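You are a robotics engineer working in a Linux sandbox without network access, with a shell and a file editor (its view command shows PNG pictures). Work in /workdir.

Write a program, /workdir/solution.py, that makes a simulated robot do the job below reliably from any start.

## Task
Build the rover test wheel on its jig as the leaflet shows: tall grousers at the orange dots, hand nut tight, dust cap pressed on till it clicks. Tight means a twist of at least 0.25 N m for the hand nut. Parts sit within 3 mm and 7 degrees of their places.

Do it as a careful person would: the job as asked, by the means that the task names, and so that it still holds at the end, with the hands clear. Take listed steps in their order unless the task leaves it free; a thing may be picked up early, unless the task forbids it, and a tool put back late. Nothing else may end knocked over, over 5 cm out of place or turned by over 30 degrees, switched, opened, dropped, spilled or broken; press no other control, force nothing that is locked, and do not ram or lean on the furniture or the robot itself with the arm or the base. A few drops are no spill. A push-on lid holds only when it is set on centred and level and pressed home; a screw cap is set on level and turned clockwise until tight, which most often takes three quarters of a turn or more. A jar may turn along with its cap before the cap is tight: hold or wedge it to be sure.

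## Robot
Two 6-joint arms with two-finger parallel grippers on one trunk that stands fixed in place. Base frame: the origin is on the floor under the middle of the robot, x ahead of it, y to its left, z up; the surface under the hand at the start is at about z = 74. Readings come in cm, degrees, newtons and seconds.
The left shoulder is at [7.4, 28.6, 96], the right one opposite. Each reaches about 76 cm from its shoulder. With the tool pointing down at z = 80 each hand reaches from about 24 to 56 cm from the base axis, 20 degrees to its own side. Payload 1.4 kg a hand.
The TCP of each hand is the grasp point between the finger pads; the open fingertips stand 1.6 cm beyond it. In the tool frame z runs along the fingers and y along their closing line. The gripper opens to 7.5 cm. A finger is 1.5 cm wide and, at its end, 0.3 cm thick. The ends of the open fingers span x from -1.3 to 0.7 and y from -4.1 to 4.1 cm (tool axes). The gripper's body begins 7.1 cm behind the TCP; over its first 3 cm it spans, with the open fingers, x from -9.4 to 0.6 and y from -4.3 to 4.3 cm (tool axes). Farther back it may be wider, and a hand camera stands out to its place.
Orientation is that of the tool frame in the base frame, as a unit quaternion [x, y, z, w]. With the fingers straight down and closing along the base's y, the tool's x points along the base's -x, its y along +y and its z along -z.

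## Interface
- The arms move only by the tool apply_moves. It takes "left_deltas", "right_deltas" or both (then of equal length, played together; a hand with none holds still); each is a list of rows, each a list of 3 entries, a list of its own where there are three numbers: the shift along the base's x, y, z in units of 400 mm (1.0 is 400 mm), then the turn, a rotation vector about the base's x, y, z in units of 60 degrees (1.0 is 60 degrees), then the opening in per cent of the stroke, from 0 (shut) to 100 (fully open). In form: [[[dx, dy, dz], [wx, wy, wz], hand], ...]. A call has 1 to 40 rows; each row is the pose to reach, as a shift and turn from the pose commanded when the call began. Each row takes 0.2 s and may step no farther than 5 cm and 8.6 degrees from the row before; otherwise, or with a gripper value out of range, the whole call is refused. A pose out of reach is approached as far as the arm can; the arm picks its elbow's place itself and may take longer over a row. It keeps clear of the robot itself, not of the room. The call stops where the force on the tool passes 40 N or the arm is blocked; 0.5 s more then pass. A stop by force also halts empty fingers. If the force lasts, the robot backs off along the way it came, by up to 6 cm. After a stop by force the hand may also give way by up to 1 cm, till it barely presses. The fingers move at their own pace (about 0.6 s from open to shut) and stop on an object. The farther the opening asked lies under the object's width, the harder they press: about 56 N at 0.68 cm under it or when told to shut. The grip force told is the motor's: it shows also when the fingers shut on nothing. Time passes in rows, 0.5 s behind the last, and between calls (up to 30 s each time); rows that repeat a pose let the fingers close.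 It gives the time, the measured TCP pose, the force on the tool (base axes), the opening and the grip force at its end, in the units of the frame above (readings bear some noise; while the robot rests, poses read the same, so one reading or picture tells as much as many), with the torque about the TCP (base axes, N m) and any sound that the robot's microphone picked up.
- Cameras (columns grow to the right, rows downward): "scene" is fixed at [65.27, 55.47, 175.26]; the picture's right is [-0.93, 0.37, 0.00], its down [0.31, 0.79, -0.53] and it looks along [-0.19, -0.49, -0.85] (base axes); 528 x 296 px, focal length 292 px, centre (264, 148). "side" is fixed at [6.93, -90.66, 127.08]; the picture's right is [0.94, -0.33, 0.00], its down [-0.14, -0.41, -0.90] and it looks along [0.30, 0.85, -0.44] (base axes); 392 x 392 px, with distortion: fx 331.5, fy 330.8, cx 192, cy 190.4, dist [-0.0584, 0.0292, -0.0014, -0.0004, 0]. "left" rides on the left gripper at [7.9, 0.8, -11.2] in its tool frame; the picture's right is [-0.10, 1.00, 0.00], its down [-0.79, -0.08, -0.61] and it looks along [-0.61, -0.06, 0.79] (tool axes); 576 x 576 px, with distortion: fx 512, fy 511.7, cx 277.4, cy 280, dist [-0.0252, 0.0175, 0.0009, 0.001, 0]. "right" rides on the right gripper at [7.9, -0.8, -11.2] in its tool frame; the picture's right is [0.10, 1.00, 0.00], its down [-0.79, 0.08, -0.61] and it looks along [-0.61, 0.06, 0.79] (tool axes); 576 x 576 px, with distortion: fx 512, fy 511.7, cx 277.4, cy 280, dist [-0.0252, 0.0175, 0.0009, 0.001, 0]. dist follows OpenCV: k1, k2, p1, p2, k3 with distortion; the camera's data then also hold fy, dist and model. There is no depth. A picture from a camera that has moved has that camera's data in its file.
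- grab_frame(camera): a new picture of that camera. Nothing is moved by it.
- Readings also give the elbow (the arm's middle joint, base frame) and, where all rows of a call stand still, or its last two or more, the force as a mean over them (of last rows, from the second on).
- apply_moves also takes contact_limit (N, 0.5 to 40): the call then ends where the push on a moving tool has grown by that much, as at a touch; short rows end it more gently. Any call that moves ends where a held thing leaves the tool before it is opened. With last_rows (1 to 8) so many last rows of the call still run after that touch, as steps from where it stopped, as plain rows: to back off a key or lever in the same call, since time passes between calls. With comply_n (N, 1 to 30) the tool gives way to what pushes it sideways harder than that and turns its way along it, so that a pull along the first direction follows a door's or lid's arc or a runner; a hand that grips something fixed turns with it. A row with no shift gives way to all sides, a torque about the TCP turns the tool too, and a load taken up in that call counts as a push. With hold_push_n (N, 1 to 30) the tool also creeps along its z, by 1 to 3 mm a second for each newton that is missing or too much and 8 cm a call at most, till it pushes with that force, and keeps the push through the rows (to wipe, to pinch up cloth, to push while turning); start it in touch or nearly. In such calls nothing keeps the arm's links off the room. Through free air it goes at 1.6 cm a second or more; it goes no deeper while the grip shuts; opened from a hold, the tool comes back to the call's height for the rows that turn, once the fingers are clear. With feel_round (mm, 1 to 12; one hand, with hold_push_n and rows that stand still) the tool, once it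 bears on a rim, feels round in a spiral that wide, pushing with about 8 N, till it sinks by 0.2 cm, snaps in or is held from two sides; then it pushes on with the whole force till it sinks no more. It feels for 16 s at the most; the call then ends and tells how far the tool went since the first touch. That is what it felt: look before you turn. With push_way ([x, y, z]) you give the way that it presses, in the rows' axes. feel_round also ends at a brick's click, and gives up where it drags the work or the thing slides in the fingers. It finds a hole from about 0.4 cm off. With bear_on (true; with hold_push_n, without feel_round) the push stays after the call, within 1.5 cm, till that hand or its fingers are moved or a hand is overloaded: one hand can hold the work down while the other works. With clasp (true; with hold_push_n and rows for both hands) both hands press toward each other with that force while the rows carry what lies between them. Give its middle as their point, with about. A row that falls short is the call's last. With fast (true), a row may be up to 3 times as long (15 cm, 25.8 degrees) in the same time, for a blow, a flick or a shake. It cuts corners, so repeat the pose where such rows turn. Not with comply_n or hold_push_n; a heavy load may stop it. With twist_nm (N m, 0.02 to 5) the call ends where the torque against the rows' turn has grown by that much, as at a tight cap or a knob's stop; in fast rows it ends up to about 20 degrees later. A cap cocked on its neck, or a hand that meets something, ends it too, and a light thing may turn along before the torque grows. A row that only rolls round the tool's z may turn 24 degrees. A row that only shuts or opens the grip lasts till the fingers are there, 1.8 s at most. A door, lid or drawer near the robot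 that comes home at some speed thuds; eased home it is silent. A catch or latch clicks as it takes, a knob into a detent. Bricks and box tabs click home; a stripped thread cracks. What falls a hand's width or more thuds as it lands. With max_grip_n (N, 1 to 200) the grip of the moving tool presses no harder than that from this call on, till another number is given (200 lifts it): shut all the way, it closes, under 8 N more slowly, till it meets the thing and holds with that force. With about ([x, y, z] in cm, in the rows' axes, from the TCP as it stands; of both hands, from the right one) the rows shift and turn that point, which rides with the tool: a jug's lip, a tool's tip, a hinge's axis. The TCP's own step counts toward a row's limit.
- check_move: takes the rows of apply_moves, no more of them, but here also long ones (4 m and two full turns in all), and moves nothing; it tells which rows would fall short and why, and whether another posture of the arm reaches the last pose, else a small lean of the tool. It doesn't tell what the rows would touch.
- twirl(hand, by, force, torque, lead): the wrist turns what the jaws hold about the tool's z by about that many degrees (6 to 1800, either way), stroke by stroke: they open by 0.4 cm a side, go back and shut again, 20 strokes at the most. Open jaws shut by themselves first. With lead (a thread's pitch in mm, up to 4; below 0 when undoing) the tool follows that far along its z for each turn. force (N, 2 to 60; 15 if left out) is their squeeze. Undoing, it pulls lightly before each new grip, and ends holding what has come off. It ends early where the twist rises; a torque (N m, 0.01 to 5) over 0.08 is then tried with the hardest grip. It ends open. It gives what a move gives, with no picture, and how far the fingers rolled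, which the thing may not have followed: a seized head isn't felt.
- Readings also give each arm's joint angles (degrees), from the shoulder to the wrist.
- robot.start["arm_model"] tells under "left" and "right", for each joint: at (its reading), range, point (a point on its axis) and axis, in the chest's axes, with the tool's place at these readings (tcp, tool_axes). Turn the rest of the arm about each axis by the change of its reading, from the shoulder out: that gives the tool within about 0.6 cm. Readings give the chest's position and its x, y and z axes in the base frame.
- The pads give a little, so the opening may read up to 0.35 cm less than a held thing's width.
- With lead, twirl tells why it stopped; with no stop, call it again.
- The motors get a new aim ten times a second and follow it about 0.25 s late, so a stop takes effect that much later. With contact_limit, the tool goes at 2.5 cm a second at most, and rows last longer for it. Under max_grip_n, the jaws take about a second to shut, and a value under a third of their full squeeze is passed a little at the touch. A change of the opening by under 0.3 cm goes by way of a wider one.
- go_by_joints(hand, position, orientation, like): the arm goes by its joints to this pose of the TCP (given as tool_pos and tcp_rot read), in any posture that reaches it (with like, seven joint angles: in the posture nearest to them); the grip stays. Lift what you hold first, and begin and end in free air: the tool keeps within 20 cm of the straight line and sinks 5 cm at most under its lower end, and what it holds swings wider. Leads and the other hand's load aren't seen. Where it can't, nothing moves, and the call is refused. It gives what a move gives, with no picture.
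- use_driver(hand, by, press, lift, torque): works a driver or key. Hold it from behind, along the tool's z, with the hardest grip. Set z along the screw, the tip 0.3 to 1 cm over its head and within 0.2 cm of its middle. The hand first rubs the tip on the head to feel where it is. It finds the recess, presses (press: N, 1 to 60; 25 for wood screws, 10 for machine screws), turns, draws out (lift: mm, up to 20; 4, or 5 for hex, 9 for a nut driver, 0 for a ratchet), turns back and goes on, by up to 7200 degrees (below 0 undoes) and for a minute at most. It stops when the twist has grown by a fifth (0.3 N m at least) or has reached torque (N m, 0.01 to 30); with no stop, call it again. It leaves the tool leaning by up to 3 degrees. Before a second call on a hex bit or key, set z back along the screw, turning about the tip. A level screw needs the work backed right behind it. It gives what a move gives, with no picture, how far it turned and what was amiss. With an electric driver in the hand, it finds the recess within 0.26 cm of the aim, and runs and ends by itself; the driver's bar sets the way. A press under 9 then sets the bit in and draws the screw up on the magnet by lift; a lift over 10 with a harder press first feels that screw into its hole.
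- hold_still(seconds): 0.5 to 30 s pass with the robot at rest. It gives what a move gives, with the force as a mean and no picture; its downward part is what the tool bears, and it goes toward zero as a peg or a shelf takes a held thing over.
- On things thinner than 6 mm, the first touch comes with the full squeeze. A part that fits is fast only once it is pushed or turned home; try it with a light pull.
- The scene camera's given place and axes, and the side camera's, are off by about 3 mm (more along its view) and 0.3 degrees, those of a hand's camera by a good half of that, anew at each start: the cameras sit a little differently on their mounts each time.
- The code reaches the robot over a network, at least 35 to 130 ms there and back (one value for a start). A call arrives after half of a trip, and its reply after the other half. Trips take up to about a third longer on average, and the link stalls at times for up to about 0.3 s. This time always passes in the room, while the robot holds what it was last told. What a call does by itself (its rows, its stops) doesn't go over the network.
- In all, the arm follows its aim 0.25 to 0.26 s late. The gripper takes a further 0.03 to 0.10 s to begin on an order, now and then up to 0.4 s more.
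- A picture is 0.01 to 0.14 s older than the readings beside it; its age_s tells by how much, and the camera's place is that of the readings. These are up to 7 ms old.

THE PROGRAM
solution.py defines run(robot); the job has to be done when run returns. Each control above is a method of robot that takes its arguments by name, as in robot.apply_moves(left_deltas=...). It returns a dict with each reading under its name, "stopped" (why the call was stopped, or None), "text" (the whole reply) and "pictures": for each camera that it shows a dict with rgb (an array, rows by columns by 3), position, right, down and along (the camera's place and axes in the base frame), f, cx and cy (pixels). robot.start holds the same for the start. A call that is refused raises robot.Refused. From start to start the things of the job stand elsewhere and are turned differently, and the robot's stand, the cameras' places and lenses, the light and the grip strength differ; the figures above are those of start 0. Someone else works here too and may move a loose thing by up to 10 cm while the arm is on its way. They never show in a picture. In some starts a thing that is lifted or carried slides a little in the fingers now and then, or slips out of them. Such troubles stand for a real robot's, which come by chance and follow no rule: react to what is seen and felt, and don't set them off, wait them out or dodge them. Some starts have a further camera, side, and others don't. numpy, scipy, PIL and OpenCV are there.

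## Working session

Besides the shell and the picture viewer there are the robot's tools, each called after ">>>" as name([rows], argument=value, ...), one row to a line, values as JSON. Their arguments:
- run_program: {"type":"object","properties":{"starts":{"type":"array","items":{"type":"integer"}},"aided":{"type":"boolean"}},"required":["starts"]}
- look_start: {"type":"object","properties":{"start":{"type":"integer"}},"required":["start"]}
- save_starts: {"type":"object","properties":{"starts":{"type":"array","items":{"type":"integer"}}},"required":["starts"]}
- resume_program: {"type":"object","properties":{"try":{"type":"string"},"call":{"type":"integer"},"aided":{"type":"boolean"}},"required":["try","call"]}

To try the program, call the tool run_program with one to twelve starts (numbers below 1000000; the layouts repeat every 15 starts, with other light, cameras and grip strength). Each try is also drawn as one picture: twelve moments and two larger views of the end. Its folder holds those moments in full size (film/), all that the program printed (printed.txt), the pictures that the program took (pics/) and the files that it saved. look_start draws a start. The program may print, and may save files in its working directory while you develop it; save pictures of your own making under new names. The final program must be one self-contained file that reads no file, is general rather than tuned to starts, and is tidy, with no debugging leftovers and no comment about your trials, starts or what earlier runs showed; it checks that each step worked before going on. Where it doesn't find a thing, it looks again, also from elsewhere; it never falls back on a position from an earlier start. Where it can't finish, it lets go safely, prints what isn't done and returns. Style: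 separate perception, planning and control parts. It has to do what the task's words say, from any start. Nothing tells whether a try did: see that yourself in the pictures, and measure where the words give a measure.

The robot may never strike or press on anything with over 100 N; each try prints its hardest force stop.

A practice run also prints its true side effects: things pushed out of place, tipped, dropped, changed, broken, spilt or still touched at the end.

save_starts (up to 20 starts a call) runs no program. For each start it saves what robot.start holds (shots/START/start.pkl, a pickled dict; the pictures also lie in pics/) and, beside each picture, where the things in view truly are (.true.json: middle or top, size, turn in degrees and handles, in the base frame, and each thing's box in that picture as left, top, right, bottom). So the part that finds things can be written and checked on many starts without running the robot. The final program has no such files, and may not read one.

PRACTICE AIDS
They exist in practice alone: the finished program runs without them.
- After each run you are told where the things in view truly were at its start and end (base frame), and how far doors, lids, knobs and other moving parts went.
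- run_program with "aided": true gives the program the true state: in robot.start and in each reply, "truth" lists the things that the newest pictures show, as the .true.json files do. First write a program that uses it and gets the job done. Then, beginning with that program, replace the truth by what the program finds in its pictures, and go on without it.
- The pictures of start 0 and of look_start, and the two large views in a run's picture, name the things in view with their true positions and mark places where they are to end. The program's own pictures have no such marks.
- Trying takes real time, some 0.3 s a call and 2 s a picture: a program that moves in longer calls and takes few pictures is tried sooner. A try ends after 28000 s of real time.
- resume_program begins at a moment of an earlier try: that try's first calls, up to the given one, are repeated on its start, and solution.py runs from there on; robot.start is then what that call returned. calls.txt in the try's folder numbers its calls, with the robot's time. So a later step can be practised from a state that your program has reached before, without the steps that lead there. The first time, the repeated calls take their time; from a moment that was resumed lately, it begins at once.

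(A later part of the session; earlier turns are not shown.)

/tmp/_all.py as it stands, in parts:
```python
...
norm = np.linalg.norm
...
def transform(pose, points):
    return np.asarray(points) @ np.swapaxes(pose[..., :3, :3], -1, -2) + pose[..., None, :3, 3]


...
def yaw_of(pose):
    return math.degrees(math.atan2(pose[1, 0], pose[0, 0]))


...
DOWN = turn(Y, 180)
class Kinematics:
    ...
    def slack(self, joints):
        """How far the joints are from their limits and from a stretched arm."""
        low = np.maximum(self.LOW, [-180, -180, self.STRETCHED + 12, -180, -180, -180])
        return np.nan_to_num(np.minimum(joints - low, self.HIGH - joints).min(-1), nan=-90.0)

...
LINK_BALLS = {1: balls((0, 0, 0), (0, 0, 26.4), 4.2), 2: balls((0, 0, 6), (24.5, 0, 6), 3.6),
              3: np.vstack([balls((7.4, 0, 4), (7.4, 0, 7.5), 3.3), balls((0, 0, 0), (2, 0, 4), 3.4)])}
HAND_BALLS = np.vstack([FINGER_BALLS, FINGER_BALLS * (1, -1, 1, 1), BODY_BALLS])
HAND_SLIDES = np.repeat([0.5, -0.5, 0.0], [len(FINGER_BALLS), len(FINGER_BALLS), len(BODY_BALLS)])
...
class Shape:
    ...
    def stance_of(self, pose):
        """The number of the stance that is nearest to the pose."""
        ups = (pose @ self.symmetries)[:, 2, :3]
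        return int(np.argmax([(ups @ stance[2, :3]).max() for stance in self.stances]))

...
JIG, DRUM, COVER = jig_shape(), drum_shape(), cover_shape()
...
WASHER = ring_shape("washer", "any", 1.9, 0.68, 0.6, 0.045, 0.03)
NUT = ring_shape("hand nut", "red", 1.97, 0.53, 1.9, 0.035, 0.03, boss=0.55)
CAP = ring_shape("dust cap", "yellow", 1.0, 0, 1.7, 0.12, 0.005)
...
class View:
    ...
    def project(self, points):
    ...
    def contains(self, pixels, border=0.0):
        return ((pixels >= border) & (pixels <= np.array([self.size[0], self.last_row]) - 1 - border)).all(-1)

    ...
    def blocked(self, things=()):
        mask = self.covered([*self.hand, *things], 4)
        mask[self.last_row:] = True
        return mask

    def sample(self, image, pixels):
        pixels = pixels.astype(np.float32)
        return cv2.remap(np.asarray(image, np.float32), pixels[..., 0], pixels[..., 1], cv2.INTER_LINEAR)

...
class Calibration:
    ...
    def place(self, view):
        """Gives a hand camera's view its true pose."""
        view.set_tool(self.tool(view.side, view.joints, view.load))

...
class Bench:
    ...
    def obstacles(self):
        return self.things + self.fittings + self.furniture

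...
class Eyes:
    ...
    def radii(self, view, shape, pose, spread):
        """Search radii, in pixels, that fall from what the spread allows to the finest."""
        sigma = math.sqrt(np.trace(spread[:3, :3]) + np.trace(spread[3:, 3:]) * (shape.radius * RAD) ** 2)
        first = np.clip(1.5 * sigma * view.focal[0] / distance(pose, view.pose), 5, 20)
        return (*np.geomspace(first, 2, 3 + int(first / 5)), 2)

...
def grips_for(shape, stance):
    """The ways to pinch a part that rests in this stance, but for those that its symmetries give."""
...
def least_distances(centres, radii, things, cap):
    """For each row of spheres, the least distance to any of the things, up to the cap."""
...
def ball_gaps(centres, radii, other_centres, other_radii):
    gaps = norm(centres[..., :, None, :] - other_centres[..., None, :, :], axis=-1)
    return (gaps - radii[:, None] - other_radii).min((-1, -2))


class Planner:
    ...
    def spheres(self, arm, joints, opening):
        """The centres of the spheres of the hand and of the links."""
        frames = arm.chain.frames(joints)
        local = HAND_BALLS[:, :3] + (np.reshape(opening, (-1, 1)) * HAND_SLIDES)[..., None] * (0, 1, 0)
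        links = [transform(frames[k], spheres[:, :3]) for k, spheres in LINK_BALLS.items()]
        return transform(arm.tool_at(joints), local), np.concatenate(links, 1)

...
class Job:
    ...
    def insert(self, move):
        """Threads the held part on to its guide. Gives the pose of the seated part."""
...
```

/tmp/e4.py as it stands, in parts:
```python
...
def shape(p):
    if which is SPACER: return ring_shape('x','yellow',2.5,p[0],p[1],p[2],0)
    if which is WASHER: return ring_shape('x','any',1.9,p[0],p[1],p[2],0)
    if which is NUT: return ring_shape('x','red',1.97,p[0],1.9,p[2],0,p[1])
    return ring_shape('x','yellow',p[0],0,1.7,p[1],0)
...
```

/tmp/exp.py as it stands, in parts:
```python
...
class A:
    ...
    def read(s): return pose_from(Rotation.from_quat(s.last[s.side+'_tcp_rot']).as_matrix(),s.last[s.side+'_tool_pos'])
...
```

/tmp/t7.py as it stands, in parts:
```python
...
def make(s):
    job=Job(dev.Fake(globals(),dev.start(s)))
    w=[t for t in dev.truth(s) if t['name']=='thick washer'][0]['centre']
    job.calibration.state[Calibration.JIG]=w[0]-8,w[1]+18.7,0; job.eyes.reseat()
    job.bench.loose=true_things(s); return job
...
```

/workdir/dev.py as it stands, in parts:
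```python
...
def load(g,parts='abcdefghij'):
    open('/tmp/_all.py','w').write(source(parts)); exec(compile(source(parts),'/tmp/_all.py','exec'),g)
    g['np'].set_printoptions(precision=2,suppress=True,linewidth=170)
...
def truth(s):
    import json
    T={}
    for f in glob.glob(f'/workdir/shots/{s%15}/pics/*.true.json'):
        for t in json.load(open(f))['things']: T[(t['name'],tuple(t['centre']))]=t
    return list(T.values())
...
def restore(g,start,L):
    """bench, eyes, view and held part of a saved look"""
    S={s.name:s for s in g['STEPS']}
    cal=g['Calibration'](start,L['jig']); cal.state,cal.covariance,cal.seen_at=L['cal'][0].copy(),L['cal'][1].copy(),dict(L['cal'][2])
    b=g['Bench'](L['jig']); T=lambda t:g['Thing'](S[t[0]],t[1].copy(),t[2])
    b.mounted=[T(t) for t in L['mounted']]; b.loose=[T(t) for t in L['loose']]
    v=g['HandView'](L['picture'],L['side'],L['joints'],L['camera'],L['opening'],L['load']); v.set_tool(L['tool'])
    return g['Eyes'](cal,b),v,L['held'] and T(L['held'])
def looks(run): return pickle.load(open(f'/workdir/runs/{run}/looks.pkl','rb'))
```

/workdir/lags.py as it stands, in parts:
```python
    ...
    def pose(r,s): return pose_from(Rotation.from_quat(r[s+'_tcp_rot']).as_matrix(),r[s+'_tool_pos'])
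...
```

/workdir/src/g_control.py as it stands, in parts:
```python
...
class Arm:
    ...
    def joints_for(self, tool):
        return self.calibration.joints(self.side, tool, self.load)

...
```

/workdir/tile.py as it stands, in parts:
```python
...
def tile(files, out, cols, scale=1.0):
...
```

```bash
cd /workdir; cat /tmp/t7.py; cp /tmp/t7.py dry.py; cp /tmp/t10.py dry2.py; cat /tmp/t10.py; for s in 1 3 5 7 8 9 10 13; do python - <<EOF
import dev
print($s,[(t['name'][:5],t['centre'],t['yaw'],t['tilt']) for t in dev.truth($s) if t['tilt']>5])
EOF
done
```

```text
# plan-only dry run on true layouts
import dev,sys,time
dev.load_dev(globals())
NAMES={'hub spacer':SPACER,'wheel drum':DRUM,'tall grouser':TALL,'short grouser':SHORT,'wheel cover':COVER,'thick washer':WASHER,'hand nut':NUT,'dust cap':CAP}
def true_things(s):
    L=[]
    for t in dev.truth(s):
        sh=NAMES.get(t['name'])
        if not sh: continue
        c=np.array(t['centre']); yaw=t['yaw']+(18 if sh is DRUM else 90 if sh is COVER else 0); st=0
        if sh in GROUSERS and c[2]<76: st=2 if c[2]<74.8 else 1
        if st==1: yaw+=90
        P=turn(Z,yaw)@sh.stances[st]; m=transform(P,[sh.middle])[0]
        floor=76 if sh is WASHER else 74 if t['foot_top_z'][0]<74.5 else 75
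        L.append(Thing(sh,shift(c[0]-m[0],c[1]-m[1],floor)@P))
    return L
def make(s):
    job=Job(dev.Fake(globals(),dev.start(s)))
    w=[t for t in dev.truth(s) if t['name']=='thick washer'][0]['centre']
    job.calibration.state[Calibration.JIG]=w[0]-8,w[1]+18.7,0; job.eyes.reseat()
    job.bench.loose=true_things(s); return job
if __name__=='__main__':
  for s in map(int,sys.argv[1:]):
    job=make(s); out=[]; t0=time.process_time()
    for shape in STEPS:
        n=0
        while job.empty[shape]:
            try: m=job.planner.next_transfer(job.empty[shape])
            except Trouble as e: out.append('FAIL '+str(e)); job.empty[shape].pop(); continue
            job.bench.loose.remove(m.source.thing); tool=m.target.pose@m.put
            out.append('%s%s%s:%.1f/%.0f'%(m.arm.side[0].upper(),shape.name.split()[0][0]+shape.name.split()[-1][:2],'' if m.target.seat else '*',m.cost,math.degrees(math.asin(tool[2,0]))))
            if m.target.seat:
                seat=m.target.seat; job.bench.mounted.append(Thing(shape,job.bench.jig.pose@seat.pose,seat.pose)); job.empty[shape].remove(seat)
            else: job.bench.loose.append(Thing(shape,tool@inv(m.grip.pose)))
            n+=1
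            if n>15: out.append('LOOP'); break
    print(s,job.bench.jig.pose[:2,3],'%.0fs'%(time.process_time()-t0),' '.join(out),flush=True)
import sys
sys.argv=['x']; exec(open('/tmp/t7.py').read().split("if __name__")[0])
ECHO=False; note=lambda *a:None
Eyes.sight_kind=lambda s,v,shape,near=None: s.bench.find(shape)
Eyes.sight_held=lambda *a:None; Eyes.sight_wheel=lambda *a:None
so=Arm.set_opening
W=[0]
def set_opening(s,o): so(s,o or W[0])
Arm.set_opening=set_opening
pk=Job.pick
def pick(s,m): W[0]=m.grip.width; pk(s,m)
Job.pick=pick
for s in (0,1,5):
    job=make(s); t0=time.process_time()
    try:
        for shape in STEPS: job.install(shape)
    except Trouble as e: print(shape.name,e)
    print(s,job.link.robot.t,time.process_time()-t0)
1 [('short', [31.0, -21.5, 74.5], -70.0, 90)]
3 [('short', [20.7, -18.0, 74.5], -89.0, 90), ('short', [20.7, -28.9, 74.5], -44.0, 90)]
5 [('tall ', [25.4, 21.5, 75.5], 151.0, 90)]
7 [('short', [26.2, 1.8, 74.5], 49.0, 90)]
8 [('tall ', [20.9, 3.8, 74.5], 93.0, 90)]
9 [('short', [25.3, -17.2, 74.5], -72.0, 90)]
10 [('short', [25.3, -24.6, 75.0], 167.0, 90)]
13 [('short', [25.3, -32.3, 75.0], -145.0, 90)]
```

```bash
cd /workdir; (python dry.py 1 3 5 7 > /tmp/o1 2>&1 &  python dry.py 8 9 10 13 12 >/tmp/o2 2>&1; wait); cat /tmp/o1 /tmp/o2; python - <<'EOF'
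import cv2,tile,glob
ims=[]
for s in (3,7):
    for c in ('scene','right'):
        im=cv2.imread(glob.glob(f'/workdir/shots/{s}/pics/*_{c}.png')[0])
        ims.append(cv2.resize(im[20:200,200:380],(576,576),interpolation=cv2.INTER_CUBIC) if c=='scene' else im)
tile.tile(ims,'v/a.png',4,.8)
EOF
```

```text
1 [55.   8.4] 2s Lhsp:1.1/-45 Lwdr:0.3/-23 Ltgr:0.7/-15 Ltgr:1.1/-23 Ltgr:1.1/-15 Ltgr:1.6/-53 Ltgr:1.9/-45 Lsgr:0.9/-30 Lsgr:1.0/-15 Lsgr:1.0/-15 Lsgr:1.2/-53 Rsgr*:1.3/-14 Rsgr*:1.7/-60 Rsgr:1.0/-53 Rwco:0.9/-45 Rwwa:1.0/-45 Rhnu:0.7/-45 Ldca:0.9/-38
3 [45.  -6.6] 6s Rhsp:0.8/-38 Lwdr:0.3/-23 Rtgr:0.5/-23 Ltgr:0.7/-15 Rtgr:0.8/-15 Rtgr:1.0/-23 Ltgr:1.1/-15 Rsgr:0.8/-15 Rsgr:0.9/-0 Rsgr:1.0/-15 FAIL no grip brings a short grouser to its place FAIL no grip brings a short grouser to its place Rwco:0.6/-23 Rwwa:0.8/-30 Rhnu:0.1/-23 Rdca:0.6/-23
5 [50.  -1.6] 2s Lhsp:1.2/-38 Lwdr:0.2/-23 Ltgr:0.5/-23 Ltgr:0.8/-15 Rtgr:0.8/-15 Ltgr:1.0/-23 Ltgr*:2.2/-65 Rtgr:1.8/-38 Rsgr:0.7/-30 Lsgr:0.9/-38 Lsgr:0.9/-38 Rsgr:1.0/-15 Rsgr:1.3/-30 Rwco:0.6/-23 Rwwa:0.8/-30 Rhnu:0.2/-30 Ldca:0.7/-23
7 [50.   8.4] 4s Lhsp:1.0/-38 Lwdr:0.3/-23 Ltgr:0.7/-23 Ltgr:0.7/-15 Rtgr:0.9/-38 Ltgr:1.1/-15 Ltgr:1.5/-30 Rsgr:0.7/-23 Rsgr:0.8/-23 Lsgr:1.1/-30 Lsgr:1.3/-53 FAIL no grip brings a short grouser to its place Rwco:0.8/-38 Rwwa:0.9/-38 Lhnu:0.2/-30 Ldca:0.7/-23
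8 [45.  -1.6] 5s Rhsp:0.9/-38 Lwdr:0.1/-23 Rtgr:0.5/-23 Ltgr:0.6/-23 Ltgr:0.7/-8 Ltgr:1.2/7 Rtgr*:1.8/10 Rtgr*:1.4/45 Rtgr:1.2/-30 Rsgr:0.7/-23 Rsgr:0.9/-15 Rsgr:1.1/-0 Rsgr:1.2/-23 Rsgr:2.3/-30 Rwco:0.6/-23 Rwwa:0.8/-30 Rhnu:0.1/-23 Ldca:0.7/-23
9 [50.   8.4] 3s Lhsp:0.9/-38 Lwdr:0.2/-23 Ltgr:0.7/-23 Ltgr:1.1/-30 Ltgr:1.1/-30 Ltgr:1.2/-15 Ltgr:1.5/-38 Rsgr:0.8/-23 Lsgr:0.9/-15 Lsgr:0.9/-15 Lsgr:1.1/-23 Rsgr*:1.7/5 Rsgr*:1.5/-60 Rsgr:0.9/-38 Rwco:0.9/-38 Rwwa:0.9/-38 Rhnu:0.3/-38 Ldca:0.7/-23
10 [50.  -6.6] 3s Lhsp:1.3/-45 Lwdr:0.2/-30 Rtgr:0.5/-23 Ltgr:0.7/-23 Ltgr:0.8/-23 Ltgr:1.0/-30 Rtgr:1.4/-30 Rsgr:0.7/-23 Rsgr:0.9/-23 Rsgr:0.9/-15 Lsgr:1.0/-53 Rsgr*:1.5/45 Rsgr:0.8/-30 Rwco:0.6/-23 Rwwa:0.8/-30 Rhnu:0.7/-38 Ldca:0.8/-30
13 [50.  -1.6] 4s Lhsp:0.9/-38 Lwdr:0.3/-23 Ltgr:0.5/-23 Ltgr:0.8/-23 Ltgr:1.0/-23 Rtgr:1.3/-38 Ltgr:1.8/-45 Rsgr:0.7/-30 Rsgr:0.8/-15 Rsgr:1.2/-8 Rsgr:1.3/-38 Rsgr*:0.9/-0 Lsgr*:0.9/50 Lsgr:0.7/-15 Rwco:0.6/-23 Rwwa:0.8/-30 Rhnu:0.1/-23 Ldca:0.7/-23
12 [50.   3.4] 3s Lhsp:1.6/-38 Lwdr:0.3/-23 Ltgr:0.5/-23 Rtgr:0.6/-23 Ltgr:0.8/-15 Ltgr:1.3/-0 Ltgr:1.3/-38 Lsgr:0.7/-23 Lsgr:0.9/-15 Lsgr:1.0/-15 Rsgr:1.5/-38 Rsgr*:0.9/-0 Lsgr:0.8/-30 Rwco:0.7/-30 Rwwa:0.8/-30 Lhnu:0.1/-30 Ldca:0.6/-23
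```

View /workdir/v/a.png

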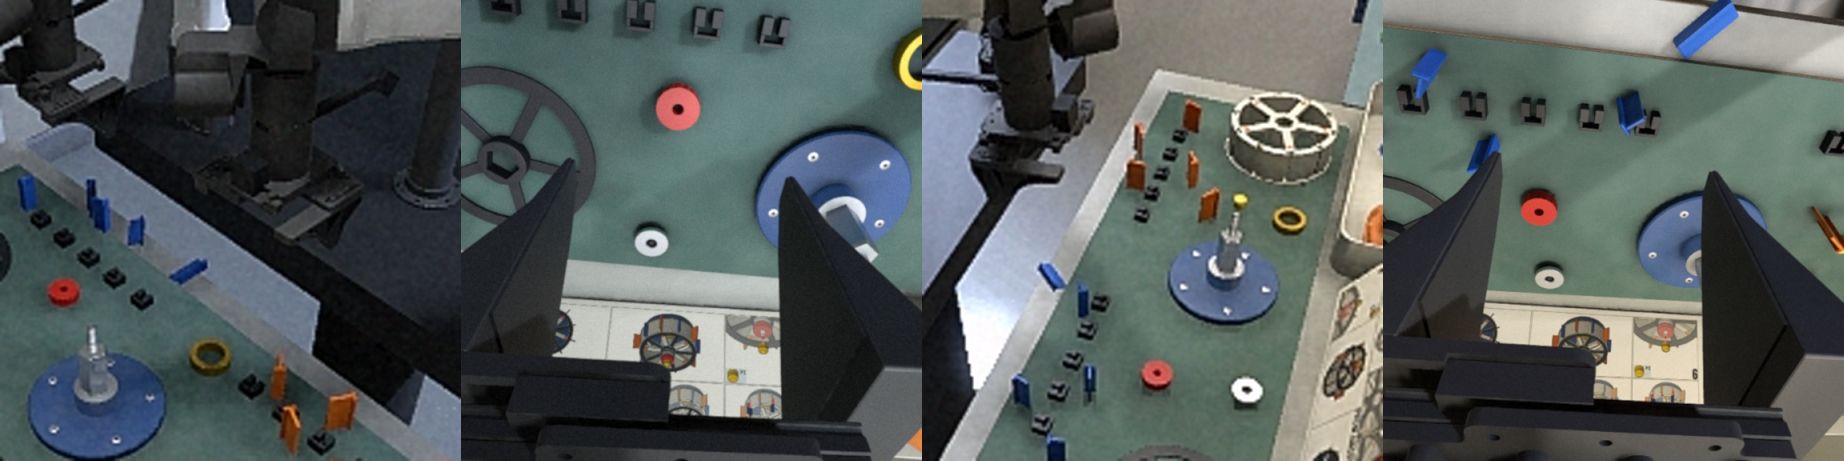

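```bash
cd /workdir; cat > /tmp/e6.py <<'EOF'
import sys; sys.path.insert(0,'/workdir')
a=sys.argv; exec(open('/workdir/dry.py').read().split("if __name__")[0])
for s in (3,7):
    job=make(s); P=job.planner; b=job.bench
    b.loose=[t for t in b.loose if t.shape.stance_of(t.pose) or t.shape in (COVER,WASHER,NUT,CAP)]
    for t in [t for t in b.loose if t.shape.stance_of(t.pose)]:
        print(s,t.middle,'axis',t.pose[:3,2],'blade',t.pose[:3,0],'mat edge',b.jig.pose[0,3]-21.8)
        for arm in job.arms:
            for g in grips_for(t.shape,2)[::2]:
                tool=t.pose@t.shape.symmetries@g.pose; tool=tool[tool[:,2,2].argmin()][None]
                q=arm.joints_for(tool); sl=arm.chain.slack(q)[0]
                if sl<0: continue
                hand,links=P.spheres(arm,q,g.opening); radii=HAND_BALLS[:,3]; body=HAND_SLIDES==0
                own=len(LINK_BALLS[1])+len(LINK_BALLS[2])-1; head=body&(HAND_BALLS[:,Z]>-13)
                things=[x for x in b.obstacles() if x is not t]
                print('  ',arm.side,'tilt %.0f head %.0f'%(math.degrees(math.asin(tool[0,2,0])),yaw_of(tool[0]@DOWN)),q[0].round(),'slack %.0f'%sl,np.r_[least_distances(hand,radii+.3*body,things,3),least_distances(hand,radii-P.FLOOR_GRACE,b.floors,3),least_distances(links[:,2:],P.LINK_RADII[2:]+.5,things+b.floors,3),2*ball_gaps(hand[:,head],radii[head],links[:,:own],P.LINK_RADII[:own]+1.0)])
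EOF
python /tmp/e6.py
```

```text
3 [ 20.7  -18.    74.48] axis [-1.   -0.02  0.  ] blade [ 0.02 -0.96 -0.27] mat edge 23.2
   right tilt -14 head -3 [ 27.  -0.  79. -10.   7.  29.] slack 6 [-3.74  0.54  3.   12.98]
   right tilt -5 head -0 [22.  9. 69.  2. 13. 23.] slack 16 [-2.02  0.53  3.   10.38]
   right tilt 5 head 2 [19. 18. 57. 14. 17. 18.] slack 28 [-0.57  0.41  3.    9.84]
   right tilt 14 head 5 [17. 27. 46. 27. 19. 13.] slack 39 [-0.11 -0.01  3.   11.7 ]
   right tilt 24 head 8 [17. 37. 35. 39. 21.  8.] slack 49 [-1.45 -0.34  3.   15.18]
   right tilt 33 head 12 [17. 46. 24. 51. 22.  4.] slack 37 [-1.41 -0.78  2.86 16.41]
3 [ 20.7  -28.9   74.48] axis [-0.69 -0.72  0.  ] blade [ 0.69 -0.67 -0.27] mat edge 23.2
   right tilt -52 head 25 [ -53.   25.   69.   23.   52. -104.] slack 14 [-3.82 -0.93 -3.15 14.27]
   right tilt -43 head 31 [-43.  15.  72.  18.  46. -88.] slack 13 [-3.69  0.56 -0.59 14.18]
   right tilt -33 head 35 [-32.   9.  72.  16.  38. -75.] slack 13 [-3.88  0.56  2.17 14.8 ]
   right tilt -24 head 39 [-21.   7.  70.  17.  29. -65.] slack 15 [-4.84  0.56  3.   16.29]
   right tilt -14 head 42 [-11.   9.  66.  20.  21. -56.] slack 19 [-3.74  0.54  3.   16.67]
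   right tilt -5 head 45 [ -2.  15.  59.  24.  14. -48.] slack 26 [-1.69  0.11  3.   14.78]
   right tilt 5 head 47 [  5.  22.  52.  31.   9. -42.] slack 33 [-0.13 -0.15  3.   14.27]
   right tilt 14 head 50 [ 11.  29.  44.  38.   4. -38.] slack 41 [ 0.11 -0.34  3.   15.4 ]
   right tilt 24 head 53 [ 16.  37.  35.  46.  -0. -34.] slack 42 [-0.68 -0.55  3.   17.21]
   right tilt 33 head 57 [ 19.  46.  28.  54.  -4. -31.] slack 34 [-1.11 -0.79  2.19 16.55]
   right tilt 5 head -135 [-25.  11.  69.  23.  10. 108.] slack 10 [-3.78  0.52  3.   14.83]
   right tilt 14 head -138 [-38.  15.  72.  18.  17.  96.] slack 13 [-4.59  0.51  0.34 14.63]
   right tilt 24 head -141 [-50.  22.  72.  15.  23.  83.] slack 13 [-4.05  0.45 -2.59 15.68]
   right tilt 33 head -145 [-60.  32.  70.  14.  29.  72.] slack 15 [-5.37  0.21 -2.05 17.24]
7 [26.2   1.8  74.48] axis [ 0.75 -0.66  0.  ] blade [ 0.63  0.73 -0.27] mat edge 28.2
   left tilt -52 head -20 [-52.  35.  74. -76.   0. -19.] slack 11 [-0.95 -0.93  1.91 13.8 ]
   left tilt -43 head -26 [-50.  25.  68. -50.  -5. -18.] slack 17 [-1.31  0.56  3.   16.61]
   left tilt -33 head -30 [-48.  21.  59. -28.  -9. -15.] slack 26 [-2.97  0.56  3.   18.17]
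   left tilt -24 head -34 [-47.  23.  49.  -9. -12. -12.] slack 36 [-2.13  0.56  3.   18.85]
   left tilt -14 head -37 [-46.  28.  36.   8. -14.  -9.] slack 49 [-0.33  0.41  3.   18.93]
   left tilt -5 head -40 [-46.  36.  22.  25. -15.  -6.] slack 63 [ 1.92  0.06  3.   18.53]
   left tilt 5 head -42 [-46.  45.   7.  42. -16.  -3.] slack 46 [ 1.1  -0.15  3.   17.67]
   left tilt 14 head -45 [-46.  55. -11.  59. -17.  -0.] slack 29 [-0.11 -0.34  3.   16.32]
   left tilt 24 head -48 [-46.  68. -31.  77. -17.   2.] slack 11 [-1.22 -0.55  3.   14.46]
   right tilt -52 head 118 [  39.   59.  -11.   70.   51. -106.] slack 12 [ 0.31 -1.93  3.   12.74]
   right tilt -43 head 124 [ 42.  55.  -9.  65.  43. -99.] slack 19 [ 0.7  -0.3   3.   14.03]
   right tilt -33 head 128 [ 46.  52.  -7.  62.  34. -93.] slack 25 [ 1.5  -0.18  3.   15.  ]
   right tilt -24 head 132 [ 50.  51.  -7.  61.  25. -89.] slack 27 [ 2.14 -0.1   3.   15.69]
   right tilt -14 head 135 [ 55.  51.  -8.  60.  17. -84.] slack 28 [ 2.86 -0.06  3.   16.13]
   right tilt -5 head 138 [ 60.  52. -10.  61.   8. -80.] slack 27 [ 3.   -0.06  3.   16.28]
   right tilt 5 head 140 [ 65.  55. -13.  64.  -1. -75.] slack 24 [ 1.2   0.24  3.   16.11]
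   right tilt 14 head 143 [ 69.  59. -18.  68.  -9. -71.] slack 20 [-0.59  0.51  3.   15.62]
   right tilt 24 head 146 [ 73.  64. -23.  73. -17. -66.] slack 15 [-1.95  0.45  0.51 14.86]
   right tilt 33 head 150 [ 76.  70. -29.  79. -24. -62.] slack 9 [-1.84  0.21 -1.81 13.46]
   right tilt -43 head -26 [ 70.  64. -26.  84. -36. 116.] slack 2 [-1.31  0.56  2.28 12.48]
   right tilt -33 head -30 [ 67.  59. -20.  77. -29. 109.] slack 9 [-2.97  0.56  3.   13.85]
   right tilt -24 head -34 [ 63.  55. -15.  71. -21. 104.] slack 14 [-2.13  0.56  3.   14.92]
   right tilt -14 head -37 [ 58.  53. -11.  66. -12.  99.] slack 19 [-0.33  0.41  3.   15.72]
   right tilt -5 head -40 [53. 52. -8. 62. -4. 94.] slack 24 [ 1.92  0.06  3.   16.24]
   right tilt 5 head -42 [48. 52. -6. 60.  5. 89.] slack 28 [ 1.1  -0.15  3.   16.44]
   right tilt 14 head -45 [44. 53. -6. 59. 14. 85.] slack 29 [-0.11 -0.34  3.   16.31]
   right tilt 24 head -48 [40. 56. -7. 60. 22. 80.] slack 28 [-1.22 -0.55  3.   15.93]
   right tilt 33 head -52 [36. 60. -8. 62. 31. 76.] slack 26 [-1.68 -0.79  3.   14.64]
```

```bash
cd /workdir; cat > /tmp/e7.py <<'EOF'
import sys; sys.path.insert(0,'/workdir')
import dev,tile; dev.load(globals())
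# orthophoto in the jig frame from calibrated sweep views
out=[]
for run,z in (('011_start6',75.0),('011_start2',75.0)):
    st,LL=dev.looks(run); fin=[L for L in LL if L['k']<36]
    last=[L for L in LL if L['k']>=35][0]
    xs=np.arange(-27,16,.05); ys=np.arange(-50,2,.05)
    img=np.zeros((len(xs),len(ys),3),np.float32); best=np.full(img.shape[:2],1e9)
    for L in fin:
        L=dict(L,cal=last['cal'],jig=last['jig']); eyes,v,held=dev.restore(globals(),st,L); eyes.calibration.place(v)
        g=np.stack(np.meshgrid(xs,ys,indexing='ij'),-1); P=transform(eyes.bench.jig.pose,np.dstack([g,np.full(g.shape[:2],z-75)]).reshape(-1,3))
        px=v.project(P).reshape(len(xs),len(ys),2); ok=v.contains(px,3)&(v.sample(v.blocked(),px)<.01)
        d=norm((P-v.pose[:3,3])[:,:2],axis=1).reshape(ok.shape); use=ok&(d<best); best[use]=d[use]; img[use]=v.sample(v.image,px)[use]
    img=np.ascontiguousarray(img[...,::-1].astype('uint8'))
    pt=lambda x,y:(int((y-ys[0])/.05),int((x-xs[0])/.05))
    b=eyes.bench
    cv2.rectangle(img,pt(b.MAT_X[0],b.MAT_Y[0]),pt(b.MAT_X[1],b.MAT_Y[1]),(0,0,255),1)
    for f in b.fittings+[b.post]:
        c=transform(f.seat,f.shape.corners); cv2.rectangle(img,pt(*c.min(0)[:2]),pt(*c.max(0)[:2]),(0,255,255),1)
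    out.append(img); print(yaw_of(b.jig.pose))
tile.tile(out,'v/a.png',2,.9)
EOF
python /tmp/e7.py
```

```text
0.6430344656126351
-0.2694671400765785
```

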